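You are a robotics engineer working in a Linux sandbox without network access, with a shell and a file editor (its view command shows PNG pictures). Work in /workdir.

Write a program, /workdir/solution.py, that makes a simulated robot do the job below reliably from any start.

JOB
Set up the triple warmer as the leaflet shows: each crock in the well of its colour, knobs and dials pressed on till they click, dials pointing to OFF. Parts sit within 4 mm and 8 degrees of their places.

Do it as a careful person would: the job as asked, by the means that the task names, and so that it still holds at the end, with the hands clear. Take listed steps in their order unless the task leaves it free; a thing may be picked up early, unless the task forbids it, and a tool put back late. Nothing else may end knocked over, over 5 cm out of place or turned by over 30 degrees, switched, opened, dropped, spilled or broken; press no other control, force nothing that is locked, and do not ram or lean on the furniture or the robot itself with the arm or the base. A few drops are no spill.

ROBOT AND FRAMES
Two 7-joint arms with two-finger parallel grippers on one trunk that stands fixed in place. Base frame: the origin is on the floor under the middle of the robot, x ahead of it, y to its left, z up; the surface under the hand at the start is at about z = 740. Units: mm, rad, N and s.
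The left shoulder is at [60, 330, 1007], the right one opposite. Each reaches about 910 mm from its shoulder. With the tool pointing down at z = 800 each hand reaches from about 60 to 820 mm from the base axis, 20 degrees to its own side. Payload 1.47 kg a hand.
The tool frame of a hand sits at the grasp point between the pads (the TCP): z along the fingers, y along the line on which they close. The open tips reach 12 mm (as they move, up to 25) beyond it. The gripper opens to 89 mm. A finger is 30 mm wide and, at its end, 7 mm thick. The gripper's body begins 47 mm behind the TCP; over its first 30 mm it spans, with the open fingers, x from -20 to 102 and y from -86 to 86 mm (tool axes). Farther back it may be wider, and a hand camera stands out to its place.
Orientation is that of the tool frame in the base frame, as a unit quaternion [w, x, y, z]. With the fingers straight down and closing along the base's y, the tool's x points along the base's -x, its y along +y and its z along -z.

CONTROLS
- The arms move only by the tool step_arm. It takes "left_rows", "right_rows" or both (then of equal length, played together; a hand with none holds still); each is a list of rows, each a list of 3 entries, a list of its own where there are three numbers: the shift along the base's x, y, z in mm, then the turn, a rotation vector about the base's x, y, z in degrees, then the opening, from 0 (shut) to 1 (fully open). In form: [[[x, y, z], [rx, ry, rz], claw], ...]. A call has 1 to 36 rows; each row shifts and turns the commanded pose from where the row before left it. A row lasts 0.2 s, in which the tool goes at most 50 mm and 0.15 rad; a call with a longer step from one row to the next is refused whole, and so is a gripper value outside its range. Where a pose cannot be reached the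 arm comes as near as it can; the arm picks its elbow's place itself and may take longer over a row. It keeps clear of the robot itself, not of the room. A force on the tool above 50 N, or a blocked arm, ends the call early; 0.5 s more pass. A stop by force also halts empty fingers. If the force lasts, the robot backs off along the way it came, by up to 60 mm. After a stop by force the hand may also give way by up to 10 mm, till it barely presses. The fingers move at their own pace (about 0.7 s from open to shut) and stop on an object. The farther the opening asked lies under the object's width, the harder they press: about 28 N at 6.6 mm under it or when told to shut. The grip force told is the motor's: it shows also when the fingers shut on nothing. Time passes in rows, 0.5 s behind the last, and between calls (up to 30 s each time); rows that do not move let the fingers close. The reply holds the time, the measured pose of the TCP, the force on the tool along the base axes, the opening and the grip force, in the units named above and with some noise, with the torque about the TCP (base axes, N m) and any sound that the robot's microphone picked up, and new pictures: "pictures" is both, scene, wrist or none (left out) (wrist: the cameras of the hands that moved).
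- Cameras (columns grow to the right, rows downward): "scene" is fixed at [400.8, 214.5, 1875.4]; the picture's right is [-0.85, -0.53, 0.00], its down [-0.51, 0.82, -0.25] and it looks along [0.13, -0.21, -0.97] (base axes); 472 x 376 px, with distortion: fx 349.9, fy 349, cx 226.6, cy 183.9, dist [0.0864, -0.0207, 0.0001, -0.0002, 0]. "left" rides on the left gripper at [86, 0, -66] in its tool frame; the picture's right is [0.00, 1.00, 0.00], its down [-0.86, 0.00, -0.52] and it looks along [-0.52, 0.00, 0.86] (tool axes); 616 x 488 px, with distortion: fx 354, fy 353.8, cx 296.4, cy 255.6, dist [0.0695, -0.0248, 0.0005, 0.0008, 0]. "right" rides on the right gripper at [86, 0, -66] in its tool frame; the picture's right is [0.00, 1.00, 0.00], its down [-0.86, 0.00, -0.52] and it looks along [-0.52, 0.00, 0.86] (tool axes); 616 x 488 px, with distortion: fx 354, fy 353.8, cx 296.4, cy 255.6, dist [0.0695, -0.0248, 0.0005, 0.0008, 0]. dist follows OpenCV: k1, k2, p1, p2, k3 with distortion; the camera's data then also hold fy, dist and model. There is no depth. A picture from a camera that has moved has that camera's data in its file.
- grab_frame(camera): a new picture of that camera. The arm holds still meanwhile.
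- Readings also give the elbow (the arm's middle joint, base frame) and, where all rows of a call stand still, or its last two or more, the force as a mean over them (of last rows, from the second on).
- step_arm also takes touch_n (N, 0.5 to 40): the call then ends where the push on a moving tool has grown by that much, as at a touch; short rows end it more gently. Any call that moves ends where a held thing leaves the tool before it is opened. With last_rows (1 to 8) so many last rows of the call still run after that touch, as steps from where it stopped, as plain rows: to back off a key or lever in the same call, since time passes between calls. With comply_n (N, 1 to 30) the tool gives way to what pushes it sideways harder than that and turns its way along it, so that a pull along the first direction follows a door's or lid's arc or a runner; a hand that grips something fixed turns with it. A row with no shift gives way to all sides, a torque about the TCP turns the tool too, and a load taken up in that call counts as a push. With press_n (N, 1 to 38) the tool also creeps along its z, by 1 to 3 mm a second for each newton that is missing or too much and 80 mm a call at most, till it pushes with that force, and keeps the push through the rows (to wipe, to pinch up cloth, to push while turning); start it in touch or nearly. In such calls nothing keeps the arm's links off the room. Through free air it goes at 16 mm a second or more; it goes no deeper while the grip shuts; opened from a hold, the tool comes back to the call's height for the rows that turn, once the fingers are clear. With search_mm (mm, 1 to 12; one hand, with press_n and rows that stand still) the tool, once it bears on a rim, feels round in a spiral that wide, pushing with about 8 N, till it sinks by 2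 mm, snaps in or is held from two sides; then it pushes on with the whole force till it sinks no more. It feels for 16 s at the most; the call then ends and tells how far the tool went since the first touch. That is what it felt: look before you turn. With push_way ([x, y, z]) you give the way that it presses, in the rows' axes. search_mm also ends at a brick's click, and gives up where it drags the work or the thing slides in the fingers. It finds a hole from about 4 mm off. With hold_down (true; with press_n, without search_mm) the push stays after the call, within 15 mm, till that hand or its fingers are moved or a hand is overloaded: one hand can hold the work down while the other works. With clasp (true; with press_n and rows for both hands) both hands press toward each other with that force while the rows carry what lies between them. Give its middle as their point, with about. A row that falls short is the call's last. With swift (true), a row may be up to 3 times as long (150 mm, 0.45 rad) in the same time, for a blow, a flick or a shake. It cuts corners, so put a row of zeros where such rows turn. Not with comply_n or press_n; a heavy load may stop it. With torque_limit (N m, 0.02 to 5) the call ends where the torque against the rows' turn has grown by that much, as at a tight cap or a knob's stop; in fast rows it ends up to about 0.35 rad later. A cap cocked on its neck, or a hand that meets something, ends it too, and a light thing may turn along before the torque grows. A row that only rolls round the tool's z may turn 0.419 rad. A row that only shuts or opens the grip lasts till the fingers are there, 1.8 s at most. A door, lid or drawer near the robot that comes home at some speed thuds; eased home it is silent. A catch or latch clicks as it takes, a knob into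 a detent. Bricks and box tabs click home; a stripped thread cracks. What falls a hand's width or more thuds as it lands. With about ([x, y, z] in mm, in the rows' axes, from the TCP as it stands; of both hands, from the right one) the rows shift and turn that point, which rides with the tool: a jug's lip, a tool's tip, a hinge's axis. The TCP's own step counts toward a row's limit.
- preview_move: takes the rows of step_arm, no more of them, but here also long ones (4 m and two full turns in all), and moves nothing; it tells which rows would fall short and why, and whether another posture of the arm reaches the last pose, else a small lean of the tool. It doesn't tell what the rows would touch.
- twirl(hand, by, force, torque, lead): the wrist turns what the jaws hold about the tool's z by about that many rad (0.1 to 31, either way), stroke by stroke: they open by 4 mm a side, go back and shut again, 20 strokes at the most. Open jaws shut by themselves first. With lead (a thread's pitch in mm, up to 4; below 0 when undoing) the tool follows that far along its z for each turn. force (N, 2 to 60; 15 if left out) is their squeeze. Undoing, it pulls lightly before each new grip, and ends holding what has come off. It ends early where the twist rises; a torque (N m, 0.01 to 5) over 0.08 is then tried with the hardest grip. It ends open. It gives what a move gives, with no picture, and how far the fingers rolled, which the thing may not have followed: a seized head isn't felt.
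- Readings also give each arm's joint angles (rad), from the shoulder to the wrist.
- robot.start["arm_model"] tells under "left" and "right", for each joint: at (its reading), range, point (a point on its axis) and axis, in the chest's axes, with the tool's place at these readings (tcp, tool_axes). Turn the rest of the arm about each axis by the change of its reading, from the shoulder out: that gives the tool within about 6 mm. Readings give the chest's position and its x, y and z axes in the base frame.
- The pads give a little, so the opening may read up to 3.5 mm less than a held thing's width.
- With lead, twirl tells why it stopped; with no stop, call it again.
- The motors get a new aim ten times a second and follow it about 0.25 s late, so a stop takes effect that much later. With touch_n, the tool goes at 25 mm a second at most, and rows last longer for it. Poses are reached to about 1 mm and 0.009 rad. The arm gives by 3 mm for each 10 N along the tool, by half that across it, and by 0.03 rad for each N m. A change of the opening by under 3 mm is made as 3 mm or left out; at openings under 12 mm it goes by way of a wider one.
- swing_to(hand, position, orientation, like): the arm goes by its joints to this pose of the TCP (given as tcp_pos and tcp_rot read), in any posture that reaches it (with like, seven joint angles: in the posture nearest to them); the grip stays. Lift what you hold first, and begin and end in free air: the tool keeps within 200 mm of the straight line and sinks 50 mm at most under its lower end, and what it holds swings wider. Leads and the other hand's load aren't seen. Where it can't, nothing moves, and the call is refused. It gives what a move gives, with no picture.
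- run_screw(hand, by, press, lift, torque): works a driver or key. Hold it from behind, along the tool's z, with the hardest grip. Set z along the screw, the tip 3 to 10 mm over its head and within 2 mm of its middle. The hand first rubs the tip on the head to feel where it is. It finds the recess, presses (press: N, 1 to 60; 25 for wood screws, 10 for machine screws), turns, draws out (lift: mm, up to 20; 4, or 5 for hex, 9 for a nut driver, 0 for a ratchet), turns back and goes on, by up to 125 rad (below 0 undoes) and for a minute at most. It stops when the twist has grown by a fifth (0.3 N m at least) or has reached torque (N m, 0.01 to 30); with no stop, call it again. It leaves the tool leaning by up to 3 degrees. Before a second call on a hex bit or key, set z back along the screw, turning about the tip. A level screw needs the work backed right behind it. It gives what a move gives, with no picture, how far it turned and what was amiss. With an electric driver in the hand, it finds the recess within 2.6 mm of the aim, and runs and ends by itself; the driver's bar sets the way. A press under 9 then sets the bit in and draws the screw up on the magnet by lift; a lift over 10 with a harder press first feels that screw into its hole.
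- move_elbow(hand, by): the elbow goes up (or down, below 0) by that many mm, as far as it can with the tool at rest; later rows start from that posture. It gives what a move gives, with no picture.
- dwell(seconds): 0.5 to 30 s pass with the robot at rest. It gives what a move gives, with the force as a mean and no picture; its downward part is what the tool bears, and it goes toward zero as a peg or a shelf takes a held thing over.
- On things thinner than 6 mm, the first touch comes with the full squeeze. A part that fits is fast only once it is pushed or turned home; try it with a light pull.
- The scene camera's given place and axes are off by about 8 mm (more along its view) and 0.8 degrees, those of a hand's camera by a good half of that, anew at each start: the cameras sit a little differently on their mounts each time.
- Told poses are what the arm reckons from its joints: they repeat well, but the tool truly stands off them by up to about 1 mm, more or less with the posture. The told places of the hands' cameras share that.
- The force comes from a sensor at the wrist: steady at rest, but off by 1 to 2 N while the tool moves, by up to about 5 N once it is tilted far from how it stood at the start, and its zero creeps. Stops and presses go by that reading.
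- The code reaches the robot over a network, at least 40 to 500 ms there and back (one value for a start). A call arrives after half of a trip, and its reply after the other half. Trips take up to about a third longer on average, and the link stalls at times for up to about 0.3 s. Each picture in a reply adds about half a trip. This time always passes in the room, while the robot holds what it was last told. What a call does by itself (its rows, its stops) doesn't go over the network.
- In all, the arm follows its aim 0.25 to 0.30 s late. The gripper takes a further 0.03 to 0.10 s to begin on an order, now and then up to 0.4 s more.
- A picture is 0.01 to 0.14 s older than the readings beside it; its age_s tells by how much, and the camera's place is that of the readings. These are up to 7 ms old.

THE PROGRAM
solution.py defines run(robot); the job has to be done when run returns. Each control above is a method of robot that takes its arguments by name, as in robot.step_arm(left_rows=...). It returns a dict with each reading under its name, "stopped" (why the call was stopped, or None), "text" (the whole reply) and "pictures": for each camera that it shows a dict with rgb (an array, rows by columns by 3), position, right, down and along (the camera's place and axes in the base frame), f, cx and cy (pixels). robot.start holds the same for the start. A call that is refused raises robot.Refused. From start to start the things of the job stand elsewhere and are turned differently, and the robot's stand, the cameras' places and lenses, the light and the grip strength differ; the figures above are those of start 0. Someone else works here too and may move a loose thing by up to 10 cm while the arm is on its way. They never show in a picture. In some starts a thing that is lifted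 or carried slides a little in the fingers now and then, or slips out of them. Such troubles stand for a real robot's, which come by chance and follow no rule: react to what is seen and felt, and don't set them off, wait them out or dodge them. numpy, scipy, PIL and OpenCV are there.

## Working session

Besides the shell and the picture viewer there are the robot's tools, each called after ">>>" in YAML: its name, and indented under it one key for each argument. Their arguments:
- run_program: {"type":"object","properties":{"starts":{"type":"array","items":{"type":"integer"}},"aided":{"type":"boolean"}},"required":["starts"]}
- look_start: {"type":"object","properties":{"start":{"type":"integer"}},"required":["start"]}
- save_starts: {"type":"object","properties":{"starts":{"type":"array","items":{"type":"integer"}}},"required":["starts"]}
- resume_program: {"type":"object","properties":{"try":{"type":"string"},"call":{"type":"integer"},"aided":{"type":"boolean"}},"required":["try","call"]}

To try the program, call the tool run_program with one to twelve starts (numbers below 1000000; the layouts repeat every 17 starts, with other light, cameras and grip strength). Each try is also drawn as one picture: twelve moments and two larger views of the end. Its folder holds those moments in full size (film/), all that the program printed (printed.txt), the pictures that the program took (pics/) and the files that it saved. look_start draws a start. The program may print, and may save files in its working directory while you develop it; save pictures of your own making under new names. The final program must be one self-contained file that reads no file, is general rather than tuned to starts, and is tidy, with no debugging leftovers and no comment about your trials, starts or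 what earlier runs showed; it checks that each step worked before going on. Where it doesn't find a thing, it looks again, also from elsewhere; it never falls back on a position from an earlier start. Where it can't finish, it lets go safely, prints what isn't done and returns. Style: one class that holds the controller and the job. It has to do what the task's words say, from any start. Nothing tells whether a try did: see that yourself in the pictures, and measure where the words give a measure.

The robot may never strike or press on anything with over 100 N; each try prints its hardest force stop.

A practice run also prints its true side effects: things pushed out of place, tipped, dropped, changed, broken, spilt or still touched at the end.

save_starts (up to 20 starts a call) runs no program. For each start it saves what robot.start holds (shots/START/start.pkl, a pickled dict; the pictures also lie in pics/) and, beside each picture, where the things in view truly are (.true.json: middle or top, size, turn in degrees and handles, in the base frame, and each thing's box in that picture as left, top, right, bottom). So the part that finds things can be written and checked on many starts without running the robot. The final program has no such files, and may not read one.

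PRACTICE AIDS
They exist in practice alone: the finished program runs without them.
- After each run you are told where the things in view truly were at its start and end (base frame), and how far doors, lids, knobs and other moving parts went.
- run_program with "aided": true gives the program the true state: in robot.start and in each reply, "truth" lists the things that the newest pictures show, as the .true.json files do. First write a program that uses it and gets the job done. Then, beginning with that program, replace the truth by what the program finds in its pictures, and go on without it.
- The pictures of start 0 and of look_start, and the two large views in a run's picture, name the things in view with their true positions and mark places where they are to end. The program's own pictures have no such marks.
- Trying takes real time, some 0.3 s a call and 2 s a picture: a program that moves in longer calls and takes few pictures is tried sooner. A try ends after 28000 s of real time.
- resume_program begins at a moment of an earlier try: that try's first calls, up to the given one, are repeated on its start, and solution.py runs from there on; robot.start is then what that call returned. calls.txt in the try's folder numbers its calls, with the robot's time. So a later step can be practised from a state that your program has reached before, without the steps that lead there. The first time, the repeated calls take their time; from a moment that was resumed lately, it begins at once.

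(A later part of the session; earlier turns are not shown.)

```bash
cd /workdir && cat src/b_vision.py src/c_models.py
```

```text
# ---------------------------------------------------------------------------------------------
# Pictures
# ---------------------------------------------------------------------------------------------

def make_view(picture, hand, tool, opening, mount):
    """A picture with its camera's pose, its edge maps and the mask of what the fingers leave free."""
    told = shift(*picture["position"])
    told[:3, :3] = Rotation.from_matrix(np.c_[picture["right"], picture["down"], picture["along"]]).as_matrix()
    view = Record(hand=hand, tool=tool, opening=opening, told=told, centre=(picture["cx"], picture["cy"]),
                  focal=(picture["f"], picture.get("fy", picture["f"])), dist=picture.get("dist", np.zeros(5)))
    view.rgb = cv2.GaussianBlur(picture["rgb"].astype(np.float32), (0, 0), 0.8)
    level = np.log(view.rgb + 25)
    grey = level.mean(2, keepdims=True)
    tone = grey + 2.5 * (level - grey)
    dx, dy = (cv2.Sobel(tone, cv2.CV_32F, *order, scale=0.125) for order in ((1, 0), (0, 1)))
    xx, yy, xy = (dx * dx).sum(2), (dy * dy).sum(2), (dx * dy).sum(2)
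    view.faint = 0.02 + 1.5 * float(np.sqrt(np.median(xx + yy)))
    view.edges = np.dstack([xx - yy, 2 * xy]) / (xx + yy + view.faint ** 2)[..., None]
    view.wide_edges = cv2.GaussianBlur(view.edges, (0, 0), 1.2)
    mount_camera(view, mount)
    return view


def mount_camera(view, mount):
    """Corrects a view by the camera's error on its mount (None while unknown) and masks the fingers."""
    view.eye = view.told if mount is None else view.told @ mount
    view.free = np.zeros(view.rgb.shape[:2], np.float32)
    view.free[4:-4, 4:-4] = 1
    half, tip, spare = view.opening / 2, tip_reach(view.opening), 7 if mount is None else 1
    pieces = [(15, (0, 7.5), (0, 45)), (11, (0, 14), (9, 45)), (14, (2, 23), (36, 56)), (7, (8, 54), (46, 75))]
    for side, (width, across, back) in itertools.product((1, -1), pieces):
        corners = itertools.product((-width - spare, width + spare), across + np.array([-spare, spare]),
                                    back + np.array([-spare, 0]))
        pixels = project(view, carry(view.tool, [(x, side * (half + y), tip - z) for x, y, z in corners]))
        cv2.fillConvexPoly(view.free, cv2.convexHull(np.int32(pixels)), 0)


def project(view, points):
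    local = (points - view.eye[:3, 3]) @ view.eye[:3, :3]
    depth = np.maximum(local[..., 2], 1.0)
    x, y = np.clip(local[..., 0] / depth, -1.6, 1.6), np.clip(local[..., 1] / depth, -1.6, 1.6)
    k1, k2, p1, p2 = view.dist[:4]
    square = x * x + y * y
    gain = 1 + square * (k1 + k2 * np.minimum(square, 1.5))
    u = x * gain + 2 * p1 * x * y + p2 * (square + 2 * x * x)
    v = y * gain + 2 * p2 * x * y + p1 * (square + 2 * y * y)
    return np.stack([u * view.focal[0] + view.centre[0], v * view.focal[1] + view.centre[1]], -1)


def sample(image, pixels):
    if not pixels.size:
        return np.zeros(pixels.shape[:-1] + image.shape[2:], np.float32)
    grid = np.float32(pixels).reshape(-1, pixels.shape[-2], 2)
    return cv2.remap(image, grid, None, cv2.INTER_LINEAR).reshape(pixels.shape[:-1] + image.shape[2:])


def in_picture(view, points, tangents):
    """Pixels of contour points, the contour's normals there, and which of them the picture shows."""
    pixels = project(view, points)
    along = unit(project(view, points + 0.2 * tangents) - pixels)
    return pixels, np.stack([along[..., 1], -along[..., 0]], -1), sample(view.free, pixels) > 0.99


def edge_support(view, points, tangents):
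    """For each contour point, how clearly an edge of its direction lies there (up to 1), and if it shows."""
    pixels, normals, shown = in_picture(view, points, tangents)
    nx, ny = np.moveaxis(normals, -1, 0)
    edges = sample(view.edges, pixels)
    return (edges[..., 0] * (nx * nx - ny * ny) + edges[..., 1] * 2 * nx * ny) * shown, shown


def rough_support(view, points, tangents, offsets):
    """Like edge_support, but less exacting, for each of several small shifts of the contour."""
    pixels, normals, _ = in_picture(view, points, tangents)
    middle = points.mean(0)
    pixels = pixels + (project(view, middle + offsets) - project(view, middle))[:, None]
    nx, ny = normals.T
    edges, shown = sample(view.wide_edges, pixels), sample(view.free, pixels)
    return (edges[..., 0] * (nx * nx - ny * ny) + edges[..., 1] * 2 * nx * ny) * shown, shown


def find_edges(view, points, tangents, reach):
    """The edge pixel across each contour point, within a reach in pixels, with normal and weight."""
    pixels, normals, shown = in_picture(view, points, tangents)
    offsets = np.arange(-reach - 1, reach + 1.1, 0.5)
    colours = sample(view.rgb, pixels[:, None] + offsets[:, None] * normals[:, None]) + 25
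    grey = colours.mean(2, keepdims=True)
    tones = (grey + 2.5 * (colours - grey)) / grey.mean(1, keepdims=True)
    slopes, offsets = np.linalg.norm(tones[:, 2:] - tones[:, :-2], axis=-1), offsets[1:-1]
    peaks = (slopes[:, 1:-1] >= slopes[:, :-2]) & (slopes[:, 1:-1] > slopes[:, 2:])
    appeal = peaks * np.sqrt(slopes[:, 1:-1]) * np.exp(-(offsets[1:-1] / reach) ** 2)
    best, rows = appeal.argmax(1) + 1, np.arange(len(points))
    before, peak, after = (slopes[rows, best + k] for k in (-1, 0, 1))
    exact = offsets[best] + np.clip(0.25 * (after - before) / (2 * peak - before - after + 1e-9), -0.25, 0.25)
    found = pixels + exact[:, None] * normals
    weights = shown * peaks.any(1) * peak ** 2 / (peak ** 2 + view.faint ** 2) * (sample(view.free, found) > 0.99)
    return found, normals, weights


def pixel_rates(view, points, normals, frame):
    """How far the points move across their contour in the picture for each twist of their frame."""
    nudged = project(view, points[:, None] + 0.1 * np.eye(3)) - project(view, points)[:, None]
    rates = np.einsum("nij,nj->ni", nudged, normals) / 0.1
    return np.c_[rates @ frame[:3, :3], np.radians(np.cross(points - frame[:3, 3], rates)) @ frame[:3, :3]]


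def fit(outline, frame, views, slack, screens=(), rounds=((8, 6, 4), (3, 2, 2))):
    """Moves a frame until the outline that it carries lies on the pictures' edges.

    outline(eye) gives points and tangents as seen from an eye, all in the frame.
    slack is how far each of the frame's six twists is expected to be off.
    """
    stiffness, step = np.diag(1 / np.square(slack, dtype=float)), np.zeros(6)
    for reaches in rounds:
        curves = [seen_outline(outline, frame @ twist(step), view, screens) for view in views]
        for reach in reaches:
            current = frame @ twist(step)
            rates, misses, weights = [np.zeros((0, 6))], [[]], [[]]
            for view, curve in zip(views, curves):
                if len(curve[0]):
                    points, tangents = placed(current, curve)
                    found, normals, weight = find_edges(view, points, tangents, reach)
                    rates.append(pixel_rates(view, points, normals, current))
                    misses.append(np.sum((found - project(view, points)) * normals, 1))
                    weights.append(weight)
            step += robust_step(np.vstack(rates), np.hstack(misses), np.hstack(weights), reach, stiffness, step)
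    return frame @ twist(step)


def robust_step(rates, misses, weights, reach, stiffness, so_far):
    step = np.zeros(len(so_far))
    for scale in reach * np.array([1.0, 0.5, 0.3, 0.25]):
        trust = weights / (1 + ((misses - rates @ step) / scale) ** 2) ** 2
        step = np.linalg.solve(rates.T * trust @ rates + stiffness, rates.T * trust @ misses - stiffness @ so_far)
    return step


def placed(frame, curve):
    return carry(frame, curve[0]), curve[1] @ frame[:3, :3].T


def seen_outline(outline, frame, view, screens=()):
    """The part of an outline that a view shows, in the outline's own frame."""
    points, tangents = outline(spot(inverse(frame) @ view.eye))
    there = carry(frame, points)
    shown = sample(view.free, project(view, there)) > 0.99
    shown[shown] = in_sight(there[shown], spot(view.eye), screens)
    return points[shown], tangents[shown]


def support(outline, frame, views, screens=()):
    """Mean edge support of the outline over the views; it falls off where little of the outline shows."""
    values = [edge_support(view, *placed(frame, seen_outline(outline, frame, view, screens)))[0] for view in views]
    return float(np.sum(np.hstack(values)) / (sum(map(len, values)) + 10))


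def circle(radius, z=0.0, x=0.0, y=0.0):
    angles = np.linspace(0, 2 * np.pi, int(20 + 1.2 * radius), endpoint=False)
    ring = np.c_[np.cos(angles), np.sin(angles), 0 * angles]
    return ring * radius + (x, y, z), np.cross(UP, ring)


def line(start, end, spacing=3.0):
    start, end = np.array(start, float), np.array(end, float)
    count = max(2, int(np.linalg.norm(end - start) / spacing))
    points = start + (np.arange(count)[:, None] + 0.5) / count * (end - start)
    return points, np.tile(unit(end - start), (count, 1))


def joined(curves):
    return np.vstack([curve[0] for curve in curves]), np.vstack([curve[1] for curve in curves])


def plan_grid(middle, half, cell):
    """Points of a level grid; rows run along x and columns along y."""
    xs, ys = (np.arange(m - h, m + h, cell) for m, h in zip(middle[:2], half))
    return np.stack([*np.meshgrid(xs, ys, indexing="ij"), np.full((len(xs), len(ys)), middle[2])], -1)


def plan_edges(view, grid):
    """The picture's edge map, laid out on a level grid, and where the picture covers the grid."""
    pixels = project(view, grid)
    edges, covered = sample(view.edges, pixels), sample(view.free, pixels)
    angle = np.arctan2(edges[..., 1], edges[..., 0]) / 2
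    normal = np.dstack([np.cos(angle), np.sin(angle)])
    across_rows, across_columns = (np.sum(np.gradient(pixels, axis=axis) * normal, -1) for axis in (0, 1))
    angle = 2 * np.arctan2(across_columns, across_rows)
    strength = np.linalg.norm(edges, axis=-1) * covered
    return np.float32(np.dstack([np.cos(angle), np.sin(angle)]) * strength[..., None]), covered


def plan_support(edges, covered, curve, cell):
    """Mean edge support of a level curve put on every grid point, and the share of it that shows."""
    points, tangents = curve
    half = int(np.abs(points[:, :2]).max() / cell) + 2
    rows, columns = np.int32(np.round(points[:, :2] / cell) + half).T
    angle = 2 * np.arctan2(tangents[:, 0], -tangents[:, 1])
    sums = []
    for image, values in ((edges[..., 0], np.cos(angle)), (edges[..., 1], np.sin(angle)), (covered, 1.0)):
        kernel = np.zeros((2 * half + 1,) * 2, np.float32)
        np.add.at(kernel, (rows, columns), values / len(points))
        sums.append(cv2.filter2D(np.ascontiguousarray(image), -1, kernel, borderType=cv2.BORDER_CONSTANT))
    return (sums[0] + sums[1]) / np.maximum(sums[2], 0.6), sums[2]


def colour_at(views, points):
    """Median colour of the points that the views show, or None."""
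    pixels = [project(view, points) for view in views]
    seen = np.vstack([sample(view.rgb, at)[sample(view.free, at) > 0.99] for view, at in zip(views, pixels)])
    return np.median(seen, 0) if len(seen) > 3 else None


def redness(colour):
    return np.log((colour[..., 0] + 5) / (colour[..., 1] + 5))


# ---------------------------------------------------------------------------------------------
# The warmer.  Its frame lies in the middle of the deck, x toward the slots, y toward OFF.
# ---------------------------------------------------------------------------------------------

TABLE_Z, DECK_HEIGHT = 740.0, 68.0
STATIONS = {"red": 120.0, "cream": 0.0, "green": -120.0}
WELL_X, SLOT_X, SHAFT_X, POCKET = 13.0, 81.0, -69.0, (-62.5, -60.0)
RING = joined([circle(54.45), circle(44.9)])
DECK = joined(
    [circle(radius, 0, WELL_X, y) for y in STATIONS.values() for radius in (54.45, 44.9)]
    + [line((SLOT_X + x, y - 15, 0), (SLOT_X + x, y + 15, 0)) for y in STATIONS.values() for x in (-6.8, 6.8)]
    + [line((x, -183, 0), (x, 183, 0), 6) for x in (-95, 95)]
    + [line((-93, y, 0), (93, y, 0), 6) for y in (-185, 185)]
    + [circle(17.8, 0, *POCKET)])
WARMER_SOLID = box((-95, 95), (-185, 185), (-DECK_HEIGHT, 0))


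def deck_outline(eye):
    return DECK


def locate_deck(view):
    """The warmer's rough frame from its three coloured rings, or None."""
    cell = 2.0
    grid = plan_grid((600, 0, TABLE_Z + DECK_HEIGHT), (350, 480), cell)
    rings = maximum_filter(plan_support(*plan_edges(view, grid), RING, cell)[0], 3)
    options = []
    for yaw in range(-40, 41):
        step = np.int32(np.round(spot(turn("z", yaw), y=STATIONS["red"])[:2] / cell))
        row = (np.roll(rings, step, (0, 1)) + rings + np.roll(rings, -step, (0, 1))) / 3
        best = np.unravel_index(row.argmax(), row.shape)
        options.append((row[best], shift(*grid[best]) @ turn("z", yaw) @ shift(-WELL_X)))
    score, frame = max(options, key=lambda option: option[0])
    red, green = (colour_at([view], carry(frame, circle(50, 0, WELL_X, STATIONS[name])[0]))
                  for name in ("red", "green"))
    if score < 0.4 or red is None or green is None:
        return None
    return frame if redness(red) > redness(green) + 0.4 else None


def calibrate(frame, views):
    """Fits the deck and the camera's error on its mount together; returns the deck's frame and the mount."""
    stiffness = np.diag(1 / np.square([30, 30, 3, 0.05, 0.05, 5, 5, 5, 5, 0.5, 0.5, 0.5]))
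    step = np.zeros(12)
    for reach in (16, 14, 12, 10, 8, 6, 4, 3, 2, 2, 2):
        current, mount = frame @ twist(step[:6]), twist(step[6:])
        rates, misses, weights = [], [], []
        for view in views:
            view.eye = view.told @ mount
            points, tangents = placed(current, DECK)
            found, normals, weight = find_edges(view, points, tangents, reach)
            rates.append(np.c_[pixel_rates(view, points, normals, current), -pixel_rates(view, points, normals, view.eye)])
            misses.append(np.sum((found - project(view, points)) * normals, 1))
            weights.append(0.2 * weight)
        step += robust_step(np.vstack(rates), np.hstack(misses), np.hstack(weights), reach, stiffness, step)
    return frame @ twist(step[:6]), twist(step[6:])
```

```bash
cd /workdir && cat src/d_parts.py src/e_scene.py src/f_plan.py
```

```text
# ---------------------------------------------------------------------------------------------
# The parts.  A part's frame lies in the middle of its foot, z toward its top.
# ---------------------------------------------------------------------------------------------

def lathe(*profile):
    """Shape of a turned part.  The profile lists r, z and the corner's radius, out along the foot
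    and back over the top; a radius of None marks a corner that shows no edge."""
    corners = np.array([corner[:2] for corner in profile], float)
    sides = unit(np.roll(corners, -1, 0) - corners)
    normals = np.c_[sides[:, 1], -sides[:, 0]]
    cuts = np.array([[0.8 * (corner[2] or 0)] for corner in profile])
    chamfered = np.hstack([corners - cuts * np.roll(sides, 1, 0), corners + cuts * sides]).reshape(-1, 2)
    field = polygon_field(np.where((chamfered == 0) & [True, False], -30, chamfered))

    def solid(points):
        return field(np.hypot(points[..., 0], points[..., 1]), points[..., 2])

    def rim(index, eye):
        corner, fillet, before, after = corners[index], profile[index][2], normals[index - 1], normals[index]
        points, tangents = circle(*corner)
        outward, sight = np.cross(tangents, UP), eye - points
        sight = np.c_[np.sum(sight * outward, 1), sight[:, 2]]
        first, second = sight @ before, sight @ after
        skyline = first * second < 0
        normal = unit(np.where(skyline[:, None], np.abs(np.c_[second, first]) @ [before, after], before + after))
        inset = fillet * (normal - (before + after) / (1 + before @ after))
        shown = skyline | ((first > 0) & (fillet < 1.5))
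        return (points + inset[:, :1] * outward + inset[:, 1:] * UP)[shown], tangents[shown]

    def flanks(index, eye):
        (r0, z0), (r1, z1), (out, up) = corners[index], corners[index + 1], normals[index]
        cosine = (out * r0 + up * (z0 - eye[2])) / (out * np.hypot(*eye[:2]) + 1e-9)
        angles = heading(eye) + np.degrees(np.arccos(cosine)) * np.array([1, -1]) if abs(cosine) < 0.9 else []
        return [placed(turn("z", angle), line((r0, 0, z0 + 1), (r1, 0, z1 - 1))) for angle in angles]

    def outline(eye):
        curves = [rim(i, eye) for i, corner in enumerate(profile) if corner[2] is not None]
        for i in range(len(profile) - 1):
            if profile[i + 1][1] - profile[i][1] > 5:
                curves += flanks(i, eye)
        return unhidden(joined(curves), solid, eye)

    hull = np.vstack([circle(r, z)[0][::3] for r, z in corners if r > 0])
    return Record(solid=solid, outline=outline, hull=hull, radius=corners[:, 0].max(), height=corners[:, 1].max())


def plate(half_thickness, *half_profile):
    """Shape of a flat, symmetric part; the profile lists y and z from the foot upward."""
    right = np.array(half_profile, float)
    corners = np.vstack([right, right[::-1] * [-1, 1]])
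    field = polygon_field(corners)
    edges = joined([line((x, *a), (x, *b)) for x in (-half_thickness, half_thickness)
                    for a, b in zip(corners, np.roll(corners, -1, 0))])
    sides = np.cross(edges[1], [1, 0, 0])

    def solid(points):
        return bounded(np.abs(points[..., 0]) - half_thickness, field(points[..., 1], points[..., 2]))

    def outline(eye):
        sight = eye - edges[0]
        skyline = np.sum(sight * sides, 1) * sight[:, 0] * edges[0][:, 0] < 0
        return unhidden((edges[0][skyline], edges[1][skyline]), solid, eye)

    return Record(solid=solid, outline=outline, hull=edges[0][::4], radius=right[:, 0].max(), height=right[:, 1].max())


def unhidden(curve, solid, eye):
    shown = solid(sight_lines(curve[0], eye, 100)).min(1) > -0.6
    return curve[0][shown], curve[1][shown]


SHAPES = {
    "rest": plate(3, (15, 0), (15, 31), (27, 51.5), (26.9, 84.7), (13.6, 84.7), (10.2, 60), (5, 56)),
    "dial": lathe((0, 13, None), (3.3, 13, None), (3.3, 0, 0), (15.5, 0, 0.5), (15.5, 18, 0.5), (0, 18, None)),
    "crock": lathe((0, 0, None), (44.2, 0, 3.8), (44.2, 63.5, None), (51, 63.5, 2), (51, 75, 1.4), (47.2, 75, 0),
                   (47.2, 68, None), (39.9, 68, 0), (39.9, 5, None), (0, 5, None)),
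    "lid": lathe((0, 8, None), (39.7, 0, None), (44.5, 0, 0), (44.5, 5, 0.8), (39.7, 5, 0), (11.2, 12, 0),
                 (6.2, 12, None), (6.2, 28, 1.4), (0, 28, None)),
    "knob": lathe((0, 15, None), (7, 15, None), (7, 0, 0), (10.4, 0, 1), (10.4, 15, None), (15, 18.5, 3.5),
                  (15, 27, 2.4), (0, 27, None)),
    "cup": lathe((0, 0, None), (17, 0, 3), (17, 62, 0.5), (13.75, 62, 0), (13.75, 3, None), (0, 3, None)),
}
RESTING_TILTS = {"rest": (0, 90), "dial": (0, 28, 90, 180), "crock": (0,), "lid": (0,), "knob": (0, 82, 180),
                 "cup": (0, 90, 180)}


def stance(kind, tilt, yaw):
    """Pose of a part that rests on z = 0 with its middle over the origin."""
    shape = SHAPES[kind]
    pose = turn("z", yaw) @ turn("y", tilt) @ shift(z=-shape.height / 2)
    return shift(z=-carry(pose, shape.hull)[..., 2].min(-1)) @ pose


def stances(kind):
    for tilt in RESTING_TILTS[kind]:
        step = 360 if tilt % 180 == 0 and kind != "rest" else 45 if tilt < 45 and kind != "rest" else 20
        for yaw in range(0, 360, step):
            yield tilt, stance(kind, tilt, yaw)


def middle_of(kind, pose):
    return spot(pose, z=SHAPES[kind].height / 2)


def tilt_of(pose):
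    return angle_between(pose[..., :3, 2], UP)


def levelled(kind, pose):
    return shift(*middle_of(kind, pose)) @ turn("z", heading(pose[:3, 0])) @ shift(z=-SHAPES[kind].height / 2)


def fit_part(kind, pose, views, screens, slack, pivot=None, **options):
    """Fits a part's pose.  The slack counts in the pivot's frame, by default a level one at the part's middle."""
    pivot = shift(*middle_of(kind, pose)) if pivot is None else pivot
    inner = inverse(pivot) @ pose

    def outline(eye):
        return placed(inner, SHAPES[kind].outline(spot(inverse(inner), *eye)))
    return fit(outline, pivot, views, slack, screens, **options) @ inner


def rate(kind, pose, views, screens):
    """How well a part at this pose matches the pictures.

    The support is that of the outline's weaker sides, so that a stray line alone doesn't count.
    The evidence also grows with the length of outline that is matched.
    """
    curves = [placed(pose, seen_outline(SHAPES[kind].outline, pose, view, screens)) for view in views]
    values = np.hstack([edge_support(view, *curve)[0] for view, curve in zip(views, curves)])
    if len(values) < 12:
        return 0.0, 0.0
    sides = np.int32((heading(joined(curves)[0] - middle_of(kind, pose)) + 180) / 60) % 6
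    means = np.bincount(sides, values, 6) / (np.bincount(sides, minlength=6) + 1)
    return np.sort(means)[:3].mean(), np.sum(values - 0.3)


def refined(kind, pose, views, screens):
    """The match that a rough pose leads to."""
    pose = fit_part(kind, pose, views, screens, (4, 4, 4, 6, 6, 6), rounds=((5, 4, 3), (3, 2)))
    support, evidence = rate(kind, pose, views, screens)
    return Record(kind=kind, pose=pose, support=support, evidence=evidence)


def hunt(kind, views, place, reach, floors, screens, tries=2):
    """The best match of a part that rests within reach of a place, in any of its stances."""
    shape = SHAPES[kind]
    offsets = plan_grid((0, 0, 0), (reach + 0.1, reach + 0.1), 3.0).reshape(-1, 3)
    guesses = []
    for floor, (tilt, pose) in itertools.product(floors, stances(kind)):
        pose = shift(place[0], place[1], floor) @ pose
        sums, counts = np.zeros(len(offsets)), np.full(len(offsets), 6.0)
        for view in views:
            points, tangents = placed(pose, shape.outline(spot(inverse(pose) @ view.eye)))
            some = slice(None, None, 1 + len(points) // 45)
            values, shown = rough_support(view, points[some], tangents[some], offsets)
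            sums, counts = sums + values.sum(1), counts + shown.sum(1)
        best = np.argmax(sums / counts)
        guesses.append((sums[best] / counts[best], tilt, shift(*offsets[best]) @ pose))
    matches = []
    for _, group in itertools.groupby(sorted(guesses, key=lambda g: (g[1], -g[0])), lambda g: g[1]):
        for _, tilt, pose in itertools.islice(group, tries):
            matches.append(refined(kind, pose, views, screens))
    return max(matches, key=lambda match: match.evidence)


def with_pointer(pose, views, screens):
    """A dial's pose, spun so that its x follows the red mark; None where no mark shows."""
    angles = np.arange(0, 360, 3.0)
    spokes = carry(pose @ turn("z", angles), [(r, 0, SHAPES["dial"].height) for r in (6, 8, 10, 12)])
    sums, counts = np.zeros(len(angles)), np.full(len(angles), 1e-6)
    for view in views:
        pixels = project(view, spokes)
        shown = (sample(view.free, pixels) > 0.99) & (angle_between(pose[:3, 2], spot(view.eye) - spot(pose)) < 72)
        shown &= in_sight(spokes.reshape(-1, 3), spot(view.eye), screens).reshape(shown.shape)
        if shown.any():
            red = redness(sample(view.rgb, pixels))
            sums, counts = sums + ((red - np.median(red[shown])) * shown).sum(1), counts + shown.sum(1)
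    red = sums / counts
    if red.max() < 0.12:
        return None
    offsets = wrapped(angles - angles[red.argmax()])
    weights = np.maximum(red - 0.3 * red.max(), 0) * (np.abs(offsets) < 30)
    return pose @ turn("z", angles[red.argmax()] + np.average(offsets, weights=weights))


# ---------------------------------------------------------------------------------------------
# What else is on the table
# ---------------------------------------------------------------------------------------------

MAT, BOARD, BOARD_HEIGHT = (165, 115), (45, 170), 10.0
HOLDERS = (127.5, 42.5, -42.5, -127.5)
LEAFLET_HALF_WIDTH, LEAFLET_LEAN = 210, 23
FAR = 3000
TABLE = (shift(z=TABLE_Z), box((-FAR, FAR), (-FAR, FAR), (-FAR, 0)))
MAT_SOLID = box((-MAT[0], MAT[0]), (-MAT[1], MAT[1]), (-BOARD_HEIGHT, 0))
BOARD_SOLID = box((-BOARD[0], BOARD[0]), (-BOARD[1], BOARD[1]), (-BOARD_HEIGHT, 0))
HOLDER_SOLID = box((-9, 9), (-21, 21), (0, 13))
LEAFLET_SOLID = box((0, 200), (-LEAFLET_HALF_WIDTH - 8, LEAFLET_HALF_WIDTH + 8), (0, 300))
WALL_SOLID = box((-FAR, FAR), (0, FAR), (0, FAR))
SILL_SOLID = box((-FAR, FAR), (-50, 0), (990, 1035))
PEDESTAL_SOLID = box((-70, 70), (-70, 70), (-FAR, 70))


def plan_of(views, deck, z, cell=2.0):
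    """Mean edge map and colours of the views on a level over the table, where the warmer doesn't hide it."""
    grid = plan_grid((deck[0, 3] + 20, deck[1, 3], z), (370, 700), cell)
    plan = Record(grid=grid, cell=cell, edges=0, rgb=0, covered=0)
    for view in views:
        edges, covered = plan_edges(view, grid)
        for share in (0, 0.5, 1) if z < deck[2, 3] else ():
            rise = share * (deck[2, 3] - z) / (view.eye[2, 3] - z)
            local = carry(inverse(deck), grid + rise * (spot(view.eye) - grid))
            covered = covered * ((np.abs(local[..., 0]) > 97) | (np.abs(local[..., 1]) > 187))
        plan.edges += edges * covered[..., None]
        plan.rgb += sample(view.rgb, project(view, grid)) * covered[..., None]
        plan.covered += covered
    count = np.maximum(plan.covered, 0.01)[..., None]
    plan.edges, plan.rgb, plan.covered = plan.edges / count, plan.rgb / count, np.minimum(plan.covered, 1)
    return plan


def peaks(scores, apart, least):
    """Indices of a map's local maxima, the best first."""
    found = np.argwhere((scores == maximum_filter(scores, apart)) & (scores > least))
    return sorted(map(tuple, found), key=lambda index: -scores[index])


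def match_flat(plan, curve, yaws, allowed=True):
    """Places where a level curve matches the plan's edges, as (support, pose), the best first."""
    edges = cv2.GaussianBlur(plan.edges, (0, 0), 0.8)
    maps = np.array([plan_support(edges, plan.covered, placed(turn("z", yaw), curve), plan.cell)[0] for yaw in yaws])
    scores = maps.max(0) * allowed
    return [(scores[index], shift(*plan.grid[index]) @ turn("z", yaws[maps[(slice(None), *index)].argmax()]))
            for index in peaks(scores, int(24 / plan.cell), 0.15)]


def rectangle(half_x, half_y, corner=12):
    x, y = half_x - corner, half_y - corner
    return joined([line((-x, side * half_y, 0), (x, side * half_y, 0), 5) for side in (1, -1)]
                  + [line((side * half_x, -y, 0), (side * half_x, y, 0), 5) for side in (1, -1)])


def locate_flat(plan, views, half, allowed):
    """Pose of the top face of a flat rectangle, or None."""
    curve = rectangle(*half)
    found = match_flat(plan, curve, np.arange(-15, 15.1, 1.5), allowed)
    if found:
        return fit(lambda eye: curve, found[0][1], views, (4, 4, 0.01, 0.01, 0.01, 2), rounds=((4, 3, 2),))
    return None


def locate_leaflet(plan, allowed):
    """Pose of the middle of the leaflet's foot, or None."""
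    foot = line((0, -LEAFLET_HALF_WIDTH, 0), (0, LEAFLET_HALF_WIDTH, 0))
    found = match_flat(plan, foot, np.arange(-24, 24.1, 1), allowed)
    return found[0][1] if found else None


def locate_side(plan, deck, side):
    """Base y of the table's left (1) or right (-1) edge."""
    out = side * (plan.grid[0, :, 1] - deck[1, 3])
    rows = np.abs(plan.grid[:, 0, 0] - deck[0, 3]) < 220
    scores = -plan.edges[rows, :, 0].mean(0) * (out > 520) - 0.001 * np.abs(out - 600)
    return plan.grid[0, scores.argmax(), 1]


RING_CUES = {"crock": ((815, 825), (51, 39.9)), "lid": ((745, 755), (44.5, 39.7)),
             "small": ((757, 767, 777, 803, 812), (15.5,))}


def likely_places(cue, views, deck):
    """Places where rings of a part's size show, or for small parts also a patch of other colour; the best first."""
    levels, radii = RING_CUES[cue]
    plans = [plan_of(views, deck, z) for z in levels]
    curve = joined([circle(radius) for radius in radii])
    scores = np.max([plan_support(cv2.GaussianBlur(plan.edges, (0, 0), 0.6), plan.covered, curve, plan.cell)[0]
                     for plan in plans], 0)
    if cue == "small":
        rgb, covered = plans[1].rgb, plans[1].covered
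        around = cv2.medianBlur(np.uint8(np.clip(rgb, 0, 255)), 41)
        contrast = np.log(cv2.GaussianBlur(rgb, (0, 0), 3) + 20) - np.log(around + 20.0)
        contrast = np.linalg.norm(3 * contrast - 2 * contrast.mean(2, keepdims=True), axis=2)
        scores += 0.25 * np.minimum(contrast, 1) * cv2.erode(covered, np.ones((11, 11), np.uint8))
    return [plans[0].grid[index] for index in peaks(scores, 17, 0.2)]


def shade(kind, pose, views):
    """A part's colour relative to the brightness of its pictures."""
    shape = SHAPES[kind]
    inner = carry(pose, 0.6 * shape.hull + [0, 0, 0.2 * shape.height])
    colours = [(colour_at([view], inner), np.median(view.rgb[::8, ::8])) for view in views]
    colours = [colour / level for colour, level in colours if colour is not None]
    return np.median(colours, 0) if colours else np.ones(3)


def colour_suits(kind, colour):
    neutral = abs(np.log(colour[0] / colour[2])) < 0.7
    if kind in ("knob", "rest"):
        return neutral and colour.mean() < 0.85
    return neutral and colour.mean() > 0.75 if kind == "dial" else kind != "cup" or colour.mean() > 0.5


# ---------------------------------------------------------------------------------------------
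# Grips and seats
# ---------------------------------------------------------------------------------------------

# Where a part can be gripped: distance from its axis, height, and its width there.
GRIP_SITES = {"rest": [(0, 72, 54)], "dial": [(0, 11, 31), (0, 7, 31)], "crock": [(43.5, 64, 16), (-43.5, 64, 16)],
              "lid": [(0, 22, 12.8)], "knob": [(0, 22.5, 30), (0, 5.5, 20.8)], "cup": [(0, 48, 34), (0, 31, 34)]}
SPINS = turn("z", np.arange(0, 360, 15.0))
STEEPEST_TOOL = 62

# Per kind, in the leaflet's order: what carries it, its foot's x and z there, and how far it slides in.
SEATING = {"rest": ("deck", SLOT_X, -20, 22), "dial": ("deck", SHAFT_X, 0, 12), "crock": ("deck", WELL_X, -46, 46),
           "lid": ("crock", 0, 68, 7), "knob": ("lid", 0, 14, 14), "cup": ("deck", POCKET[0], -25, 25)}
PRESSED_ON = ("dial", "knob")
LEVEL = {"rest": 1.5, "dial": 6, "crock": 2, "lid": 2, "knob": 7, "cup": 4}
RELAY_TILTS = {"rest": [], "crock": [(0,)], "lid": [(0,)], "dial": [(0, 12, -12), (90, -90)],
               "knob": [(0, 12, -12), (85, -85, 112, -112)], "cup": [(0, 8, -8), (90, -90)]}


def list_seats():
    """All seats in the order of work; in each step the one farthest from its parts comes first."""
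    seats = []
    for kind, (base, x, z, entry) in SEATING.items():
        colours = [None] if kind == "cup" else list(STATIONS)[::1 if base != "deck" else -1]
        for colour in colours:
            carrier = next((seat for seat in seats if (seat.kind, seat.colour) == (base, colour)), None)
            y = 0 if carrier else STATIONS.get(colour, POCKET[1])
            seats.append(Record(kind=kind, colour=colour, name=" ".join(filter(None, (colour, kind))), carrier=carrier,
                                offset=shift(x, y, z) @ turn("z", 90 * (kind == "dial")), entry=entry, part=None))
    return seats


@functools.cache
def grips_of(kind):
    """Families of grips: tool poses in the part's frame that share a site and a lean about the closing axis."""
    families = []
    depth, aside = np.array(list(itertools.product((4, 6, 8.5, 13), (-7, 0, 7)))).T
    costs = (np.maximum(12 - np.minimum(depth, 15 - np.abs(aside)), 0) / 8) ** 2 + 0.01 * np.abs(aside)
    for (rank, (offset, height, width)), lean in itertools.product(enumerate(GRIP_SITES[kind]), range(-180, 180, 10)):
        site = shift(0, offset, height)
        tools = site @ turn("y", -lean) @ POINT_DOWN @ shift(aside, 0, depth - tip_reach(width))
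        balls = gripper_balls(width + 4)
        free = clearance(carry(tools, balls[:, :3]), balls[:, 3], [(np.eye(4), SHAPES[kind].solid)]) > 1.2
        if free.any():
            families.append(Record(site=site, width=width, lean=lean, tools=tools[free],
                                   costs=costs[free] + (0.5 * rank if not offset else 0)))
    return families


def way_out(tools):
    """The direction nearest to up in which the fingers slide off what they hold."""
    closing = tools[..., :3, 1]
    return unit(UP - closing[..., 2:] * closing)


def lifted(tools, height):
    return shift(*np.moveaxis(height * way_out(tools), -1, 0)) @ tools


def padded_gripper(*openings):
    return np.vstack([finger_balls(opening) for opening in openings] + [GRIPPER_BODY + [0, 0, 0, 5]])


def efforts(hand, tools, lift, balls, floors, obstacles, bound=np.inf):
    """Cost of going down to each tool pose from a height; infinite where the arm can't, or it exceeds the bound."""
    tilt = angle_between(tools[..., :3, 2], -UP)
    costs = np.where((tilt < STEEPEST_TOOL) & (np.abs(tools[..., 2, 1]) < 0.3), 0.5 * (tilt / 35) ** 2, np.inf)
    for height in (0, lift):
        live = costs < bound
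        costs[live] += 0.5 * posture(hand, lifted(tools[live], height))[1]
    for solids, heights, wanted in ((floors, [0], 4.5), (obstacles, [0, 0.25 * lift, 0.6 * lift], 9.0)):
        live = costs < bound
        gaps = np.min([clearance(carry(lifted(tools[live], height), balls[:, :3]), balls[:, 3], solids, wanted)
                       for height in heights], 0)
        costs[live] += np.where(gaps > 1, 1.5 * (1 - gaps / wanted) ** 2, np.inf)
    live = costs < bound
    gaps = clearance(*arm_balls(hand, posture(hand, tools[live])[0]), obstacles)
    costs[live] += np.where(gaps > 8, (1 - gaps / 30) ** 2, np.inf)
    return np.where(costs < bound, costs, np.inf)


def viewpoints(targets, distance, yaws, tilts, aims):
    """Tool poses from which the camera sees the targets, at an angle aim off the tool's axis."""
    yaw, tilt, aim = np.array(list(itertools.product(yaws, tilts, aims))).T
    back = shift(distance * np.sin(np.radians(aim)), 0, -distance * np.cos(np.radians(aim))) @ shift(*-CAMERA_AT)
    tools = shift(*np.reshape(targets, (-1, 3)).T)[:, None] @ turn("z", yaw) @ turn("y", -tilt) @ POINT_DOWN @ back
    return tools.reshape(-1, 4, 4)


def nearest_hand(place):
    return min(HANDS, key=lambda hand: np.linalg.norm(SHOULDER[hand] - place))


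def parked(hand):
    return shift(330, 330 * SIDE[hand], 1090) @ turn("y", -10) @ POINT_DOWN


def raised(hand, tool):
    """A reachable pose well above this one."""
    inward = unit((SHOULDER[hand] - spot(tool)) * [1, 1, 0])
    options = shift(*(np.array([0, 30, 60, 100, 150, -40, -80])[:, None] * inward).T) @ tool
    options[:, 2, 3] = max(tool[2, 3] + 40, 1010)
    return options[np.argmax(np.isfinite(posture(hand, options)[1]))]
```

```bash
cd /workdir && sed -n 1,380p src/g_job.py
```

```text
# ---------------------------------------------------------------------------------------------
# The controller and the job
# ---------------------------------------------------------------------------------------------

class Setback(Exception):
    """A step went wrong; it may work when tried again after a new look."""


class WarmerSetup:
    def __init__(self, robot):
        self.robot = robot
        self.readings = dict(robot.start)
        self.claw = dict.fromkeys(HANDS, 1.0)
        self.mount = dict.fromkeys(HANDS)
        self.lens = {}
        self.away = set(HANDS)
        self.load = None
        self.deck, self.deck_lost = None, False
        self.parts, self.seats = [], list_seats()
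        self.board, self.holders, self.reserved = None, [], []
        self.snapped = False
        self.floors = [(shift(z=140) @ TABLE[0], TABLE[1])]
        self.fixtures = [(shift(y=490), WALL_SOLID)]

    # ----- The robot -------------------------------------------------------------------------

    def command(self, control, **arguments):
        reply = getattr(self.robot, control)(**arguments)
        self.readings.update(reply)
        self.snapped |= "heard: snap" in reply["text"]
        return reply

    def tool(self, hand):
        pose = shift(*self.readings[hand + "_tcp_pos"])
        pose[:3, :3] = Rotation.from_quat(np.roll(self.readings[hand + "_tcp_rot"], -1)).as_matrix()
        return pose

    def joints(self, hand):
        return np.array(self.readings[hand + "_joint angles"])

    def opening(self, hand):
        return self.readings[hand + "_opening"]

    def force(self, hand):
        return np.array(self.readings[hand + "_contact_force"])

    def step(self, hand, offset=(0, 0, 0), rotation=(0, 0, 0), rows=1, **options):
        row = [(np.array(offset) / rows).tolist(), (np.array(rotation) / rows).tolist(), self.claw[hand]]
        reply = self.command("step_arm", **{hand + "_rows": [row] * rows}, **options)
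        self.check_load(hand)
        return reply

    def glide(self, hand, goal, speed=100.0, **options):
        """Moves in a straight line; tells whether something stopped the move."""
        here = self.tool(hand)
        offset, rotation = spot(goal) - spot(here), untwist(goal @ inverse(here))[3:]
        rows = np.ceil(max(np.linalg.norm(offset) / (0.2 * speed), np.linalg.norm(rotation) / 4))
        return bool(self.step(hand, offset, rotation, int(np.clip(rows, 1, 36)), **options)["stopped"])

    def set_opening(self, hand, opening):
        claw = float(np.clip(opening / FULL_OPENING, 0, 1))
        if claw != self.claw[hand]:
            self.claw[hand] = claw
            self.step(hand)

    def check_load(self, hand):
        if self.load and self.opening(hand) < self.load.width - 6:
            part, self.load = self.load.part, None
            part.lost_at = spot(self.tool(hand))
            raise Setback(f"the {part.kind} slipped out of the fingers")

    def swing(self, hand, goal):
        reply = self.command("swing_to", hand=hand, position=spot(goal).tolist(), like=posture(hand, goal)[0].tolist(),
                             orientation=np.roll(Rotation.from_matrix(goal[:3, :3]).as_quat(), 1).tolist())
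        self.check_load(hand)
        if reply["stopped"]:
            raise Setback(f"the {hand} arm was stopped on its way: {reply['stopped']}")

    def travel(self, hand, goal):
        """Swings through free air, by way of higher poses where the direct way isn't clear."""
        for other in self.away - {hand}:
            self.park(other)
        self.away.add(hand)
        self.route(hand, goal)

    def park(self, hand):
        self.route(hand, parked(hand))
        self.away.discard(hand)

    def route(self, hand, goal):
        first, last = raised(hand, self.tool(hand)), raised(hand, goal)
        ways = [[], [first], [last], [first, last], [first, parked(hand)], [first, parked(hand), last]]
        ranked = []
        for way in ways:
            joints, strain = posture(hand, np.array(way + [goal]))
            if np.isfinite(strain[:-1]).all():
                stops = np.vstack([self.joints(hand), joints])
                gaps = self.room(hand, np.vstack([np.linspace(a, b, 25) for a, b in zip(stops, stops[1:])]))
                ranked.append((len(way) - min(gaps.min(), 25) / 3 - gaps.mean() / 5, len(ranked), way))
        for _, _, way in sorted(ranked)[:3]:
            try:
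                for pose in way + [goal]:
                    self.swing(hand, pose)
                return
            except self.robot.Refused:
                continue
        raise Setback(f"the {hand} arm found no way")

    def room(self, hand, joints):
        """How far the arm, its gripper and its load stay from everything, at each set of joint angles."""
        balls = padded_gripper(self.opening(hand))
        if self.load:
            hull = carry(self.load.pose, SHAPES[self.load.part.kind].hull)
            balls = np.vstack([balls, np.c_[hull, np.zeros(len(hull))]])
        solids = self.floors + self.obstacles(hand, self.load and self.load.part)
        return np.minimum(clearance(carry(arm_frames(hand, joints)[2], balls[:, :3]), balls[:, 3], solids, 40.0),
                          clearance(*arm_balls(hand, joints), solids, 40.0))

    def look(self, hand):
        picture = self.command("grab_frame", camera=hand)["pictures"][hand]
        self.lens[hand] = make_view(picture, hand, self.tool(hand), self.opening(hand), self.mount[hand])
        return self.lens[hand]

    # ----- What is where ---------------------------------------------------------------------

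    def screens(self, without=None):
        """The warmer and the parts as obstacles, each where it was last seen."""
        things = [(part.pose, SHAPES[part.kind].solid) for part in self.parts
                  if part is not without and part.lost_at is None]
        return things + ([] if self.deck is None else [(self.deck, WARMER_SOLID)])

    def obstacles(self, hand, without=None):
        other = -SIDE[hand]
        idle_arm = (shift(y=330 * other), box((0, 440), (-70, 70), (1055, 1500)))
        pedestals = [(shift(*SHOULDER[side]), PEDESTAL_SOLID) for side in HANDS]
        return self.screens(without) + self.fixtures + self.holders + self.reserved + pedestals + [idle_arm]

    def floor_levels(self, place, radius):
        """Heights of the surfaces that lie within a radius of a place."""
        points = np.vstack([circle(radius)[0], [0, 0, 0]]) + [place[0], place[1], TABLE_Z + 5]
        heights = np.full(len(points), TABLE_Z)
        for pose, solid in self.floors[1:] + [(self.deck, WARMER_SOLID)]:
            heights[solid(carry(inverse(pose), points)) < 0] = pose[2, 3]
        return np.unique(heights)

    def open_views(self, hand, tools):
        """Those tool poses that the arm can take with room to spare, and the strain of each."""
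        joints, strain = posture(hand, tools)
        good = np.isfinite(strain)
        good[good] = self.room(hand, joints[good]) > 12
        return tools[good], strain[good] + 0.15 * np.abs(joints[good, 6])

    def eyes_at(self, hand, tools):
        return tools @ inverse(self.lens[hand].tool) @ self.lens[hand].eye

    def coverage(self, hand, eyes, points):
        """How well a camera at each of these poses would show each point, from 0 to 1."""
        view = Record(**{**vars(self.lens[hand]), "eye": np.eye(4)})
        free = cv2.erode(view.free, np.ones((21, 21), np.uint8))
        return sample(free, project(view, carry(inverse(eyes), points)))

    def tour(self, hand, tools):
        """Takes a picture from each of these poses, always going on to the nearest."""
        tools, views = list(tools), []
        self.set_opening(hand, 0)
        while tools:
            distances = np.abs(posture(hand, np.array(tools))[0] - self.joints(hand)).max(1)
            self.travel(hand, tools.pop(distances.argmin()))
            views.append(self.look(hand))
        return views

    def find_warmer(self):
        for x, y in ((520, 120), (520, -120), (430, 0), (600, 0), (520, 280), (520, -280)):
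            hand = "left" if y > 0 else "right"
            deck = locate_deck(*self.tour(hand, [shift(x, y, 1090) @ turn("y", -38) @ POINT_DOWN]))
            if deck is not None:
                return deck
        raise Setback("the warmer wasn't found")

    def move_deck(self, deck):
        for seat in self.seats:
            if seat.part:
                seat.part.pose = deck @ inverse(self.deck) @ seat.part.pose
        self.deck = deck

    def calibrate_camera(self, hand):
        """Finds the camera's error on its mount from views of the deck that differ as much as they can."""
        target = spot(self.deck, y=60 * SIDE[hand])
        tools, costs = self.open_views(hand, viewpoints(target, 240, range(-165, 166, 15), range(-15, 61, 15), (31, 16)))
        costs = 0.4 * costs + np.maximum(angle_between(spot(tools, *CAMERA_AT) - target, UP) - 40, 0) / 20
        chosen = [costs.argmin()]
        while len(chosen) < 6:
            novelty = np.linalg.norm(tools[:, None, :3, :3] - tools[chosen, :3, :3], axis=(2, 3)).min(1)
            chosen.append(np.argmax(novelty - costs))
        views = self.tour(hand, tools[chosen])
        deck, mount = calibrate(self.deck, views)
        for view in views:
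            mount_camera(view, mount)
        if support(deck_outline, deck, views) < 0.6:
            raise Setback(f"the {hand} camera's pictures don't match the warmer")
        self.deck, self.mount[hand] = deck, mount

    def scan(self, hand, middle, half, most):
        """Takes pictures from above until they cover a part of the table."""
        points = plan_grid((middle[0], middle[1], TABLE_Z + 35), half, 25).reshape(-1, 3)
        targets = plan_grid((middle[0], middle[1], TABLE_Z + 15), half, 70) + np.random.uniform(0, 50, 3) * [1, 1, 0]
        tools, costs = self.open_views(hand, viewpoints(targets, 380, range(-90, 91, 30), (20, 35, 50), (31,)))
        if not len(tools):
            return []
        self.set_opening(hand, 0)
        eyes = self.eyes_at(hand, tools)
        steepness = np.clip((48 - angle_between(spot(eyes)[:, None] - points, UP)) / 20, 0, 1)
        quality, seen, chosen = self.coverage(hand, eyes, points) * steepness, np.zeros(len(points)), []
        while len(chosen) < most and (len(chosen) < 2 or np.mean(0.2 ** seen) > 0.05):
            chosen.append(np.argmax(quality @ 0.2 ** seen / (1 + 0.3 * costs)))
            seen += quality[chosen[-1]]
            costs[np.linalg.norm(spot(eyes) - spot(eyes[chosen[-1]]), axis=1) < 100] += 5
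        return self.tour(hand, tools[chosen])

    def scan_side(self, hand):
        return self.scan(hand, spot(self.deck) + [-45, 285 * SIDE[hand], 0], (265, 290), 7)

    def survey(self):
        self.deck = self.find_warmer()
        self.fixtures = [(shift(y=self.deck[1, 3] + 570), WALL_SOLID),
                         (self.deck @ shift(160, 0, -DECK_HEIGHT), box((0, 300), (-300, 300), (0, 300)))]
        views = []
        for hand in sorted(HANDS, key=lambda hand: hand not in self.away):
            self.calibrate_camera(hand)
            views += self.scan_side(hand)
        self.map_table(views)
        self.parts = []
        for attempt in range(3):
            self.find_parts(views)
            if not self.missing():
                return
            views = [view for hand in HANDS for view in self.scan_side(hand)]
        raise Setback("not found: " + ", ".join(self.missing()))

    def map_table(self, views):
        """Places the mats, the slotted board, the leaflet and the wall."""
        top, low = (plan_of(views, self.deck, TABLE_Z + height) for height in (BOARD_HEIGHT, 0))
        x, y, _ = np.moveaxis(carry(inverse(self.deck), top.grid), -1, 0)
        mats = [locate_flat(top, views, MAT, (side * y > 280) & (np.abs(x) < 200)) for side in (1, -1)]
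        self.board = locate_flat(top, views, BOARD, (x < -130) & (x > -280) & (np.abs(y) < 150))
        flats = [(pose, MAT_SOLID) for pose in mats] + [(self.board, BOARD_SOLID)]
        self.floors = [TABLE] + [flat for flat in flats if flat[0] is not None]
        leaflet = locate_leaflet(low, (x > 130) & (np.abs(y) < 150))
        leaflet = self.fixtures[-1] if leaflet is None else (leaflet @ turn("y", LEAFLET_LEAN), LEAFLET_SOLID)
        wall = shift(y=locate_side(low, self.deck, 1))
        self.fixtures = [(wall, WALL_SOLID), (wall, SILL_SOLID), leaflet]

    def missing(self):
        found = [part.kind for part in self.parts if part.lost_at is None]
        return [kind for kind in SEATING if found.count(kind) < sum(seat.kind == kind for seat in self.seats)]

    def find_parts(self, views):
        """Looks in these pictures for the parts that are missing, the large ones first."""
        for cue, kinds in (("crock", ["crock"]), ("lid", ["lid"]), ("holder", ["rest"]),
                           ("small", ["dial", "knob", "cup", "rest"])):
            if not set(kinds) & set(self.missing()):
                continue
            if cue == "holder":
                places = [] if self.board is None else [spot(self.board, y=offset) for offset in HOLDERS]
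            else:
                places = likely_places(cue, views, self.deck)
            for place in itertools.islice(filter(self.is_open, places), 30):
                matches = [self.match(kind, views, place) for kind in kinds if kind in self.missing()]
                match = max(filter(None, matches), key=lambda match: match.support, default=None)
                if match:
                    self.register(match)
        crocks = [part for part in self.parts if part.kind == "crock"]
        if len(crocks) == len(STATIONS):
            for crock, colour in zip(sorted(crocks, key=lambda crock: -redness(crock.shade)), STATIONS):
                crock.colour = colour

    def is_open(self, place):
        """Whether a place lies on the table, off the leaflet and off the parts that are known."""
        x, y, _ = spot(inverse(self.deck), *place)
        point = np.array([[place[0], place[1], TABLE_Z + 15]])
        others = [part for part in self.parts if part.lost_at is None]
        return (-310 < x < 300 and abs(y) < 600 and clearance(point, np.zeros(1), self.fixtures) > 0 and all(
            np.linalg.norm((middle_of(part.kind, part.pose) - place)[:2]) > SHAPES[part.kind].radius for part in others))

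    def match(self, kind, views, place, known=None):
        """The best match of a kind of part near a place, if it is convincing; known is a part thought to be there."""
        views = [view for view in views if sample(view.free, project(view, place[None]))[0] > 0.5]
        views = sorted(views, key=lambda view: np.linalg.norm(spot(view.eye) - place))[:4]
        if not views:
            return None
        screens = self.screens(known)
        reach = 27 if kind == "cup" else 12
        match = hunt(kind, views, place, reach, self.floor_levels(place, reach + SHAPES[kind].radius), screens)
        match.shade = shade(kind, match.pose, views)
        hull = carry(match.pose, SHAPES[kind].hull)
        apart = clearance(hull, np.zeros(len(hull)), screens + self.floors) > -6
        matches = [match] if apart and (known or colour_suits(kind, match.shade)) else []
        if known:
            matches.append(refined(kind, known.pose, views, screens))
        return max((match for match in matches if match.support > 0.36), key=lambda match: match.evidence, default=None)

    def register(self, match):
        part = next((part for part in self.parts if part.kind == match.kind and part.lost_at is not None), None)
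        if part is None:
            part = Record(kind=match.kind, colour=None, shade=match.shade, places=[], setbacks=0)
            self.parts.append(part)
            if match.kind == "rest" and tilt_of(match.pose) < 20:
                self.holders.append((levelled("rest", match.pose), HOLDER_SOLID))
        part.pose, part.lost_at = match.pose, None

    def find_again(self, part):
        """Looks for a part around where it was lost, and then on the whole table."""
        place = part.lost_at
        hand = nearest_hand(place)
        self.find_parts(self.scan(hand, place, (130, 130), 4))
        for _ in range(2):
            if part.lost_at is not None:
                self.find_parts([view for hand in HANDS for view in self.scan_side(hand)])
        if part.lost_at is not None:
            raise Setback(f"the {part.kind} wasn't found again")

    def close_views(self, part, count, hand=None):
        """Takes pictures of a part from near by, from directions that differ."""
        shape, target = SHAPES[part.kind], middle_of(part.kind, part.pose)
        hand = hand or nearest_hand(target)
        self.set_opening(hand, 0)
        tools = np.vstack([viewpoints(target, distance + shape.radius, range(-165, 166, 15), range(-30, 61, 15), (25, 10))
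                           for distance in (175, 240)])
        tools, costs = self.open_views(hand, tools)
        if not len(tools):
            raise Setback(f"the {part.kind} can't be seen from near by")
        eyes, hull = self.eyes_at(hand, tools), carry(part.pose, shape.hull[::1 + len(shape.hull) // 12])
        sights, screens = spot(eyes) - target, self.screens(part) + self.fixtures
        costs += 3 * (1 - self.coverage(hand, eyes, hull).mean(1)) + np.linalg.norm(sights, axis=1) / 100
        costs += np.maximum(np.abs(angle_between(sights, UP) - 36) - 6, 0) / 15
        near = np.argsort(costs)[:120]
        costs = costs[near] + [3 * (1 - in_sight(hull, spot(eye), screens).mean()) for eye in eyes[near]]
        chosen = [near[costs.argmin()]]
        while len(chosen) < count:
            apart = angle_between(sights[near, None], sights[chosen]).min(1)
            chosen.append(near[np.argmin(costs + np.maximum(65 - apart, 0) / 20)])
        return self.tour(hand, tools[chosen])

    def measure(self, part):
        """Brings a loose part's pose up to date from close views."""
        if part.lost_at is not None:
            self.find_again(part)
        views = self.close_views(part, 2 if tilt_of(part.pose) < 20 else 3)
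        place, screens = middle_of(part.kind, part.pose), self.screens(part)
        match = self.match(part.kind, views, place, part)
        if not match:
            part.lost_at = place
            raise Setback(f"the {part.kind} isn't where it was")
        part.pose = fit_part(part.kind, match.pose, views, screens, (3, 3, 3, 5, 5, 5), rounds=((3, 2, 2),))
        if tilt_of(part.pose) < LEVEL[part.kind]:
            part.pose = fit_part(part.kind, levelled(part.kind, part.pose), views, screens, (2, 2, 2, 0.01, 0.01, 2),
                                 rounds=((3, 2),))
        if part.kind == "dial" and tilt_of(part.pose) < 60:
            marked = with_pointer(part.pose, views, screens)
            part.pose = part.pose @ shift(z=SHAPES["dial"].height) @ turn("x", 180) if marked is None else marked

    def track_deck(self, view):
        """Brings the warmer's pose up to date from a picture that should show it."""
        screens = self.screens()[:-1]
        deck = fit(deck_outline, self.deck, [view], (4, 4, 1, 0.01, 0.01, 1), screens, ((12, 9, 6), (4, 3, 2, 2)))
        self.deck_lost = support(deck_outline, deck, [view], screens) < 0.45
        if self.deck_lost:
            raise Setback("the warmer isn't where it was")
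        self.move_deck(deck)

    def find_deck_again(self):
        views = self.scan(nearest_hand(spot(self.deck)), spot(self.deck), (150, 240), 4)
        yaws = heading(self.deck[:3, 0]) + np.arange(-40, 41, 1.5)
        for _, deck in match_flat(plan_of(views, self.deck, self.deck[2, 3]), DECK, yaws)[:3]:
            deck = fit(deck_outline, deck, views, (4, 4, 1, 0.01, 0.01, 1))
            if support(deck_outline, deck, views) > 0.35:
                self.move_deck(deck)
                self.deck_lost = False
                return
        raise Setback("the warmer wasn't found again")
```

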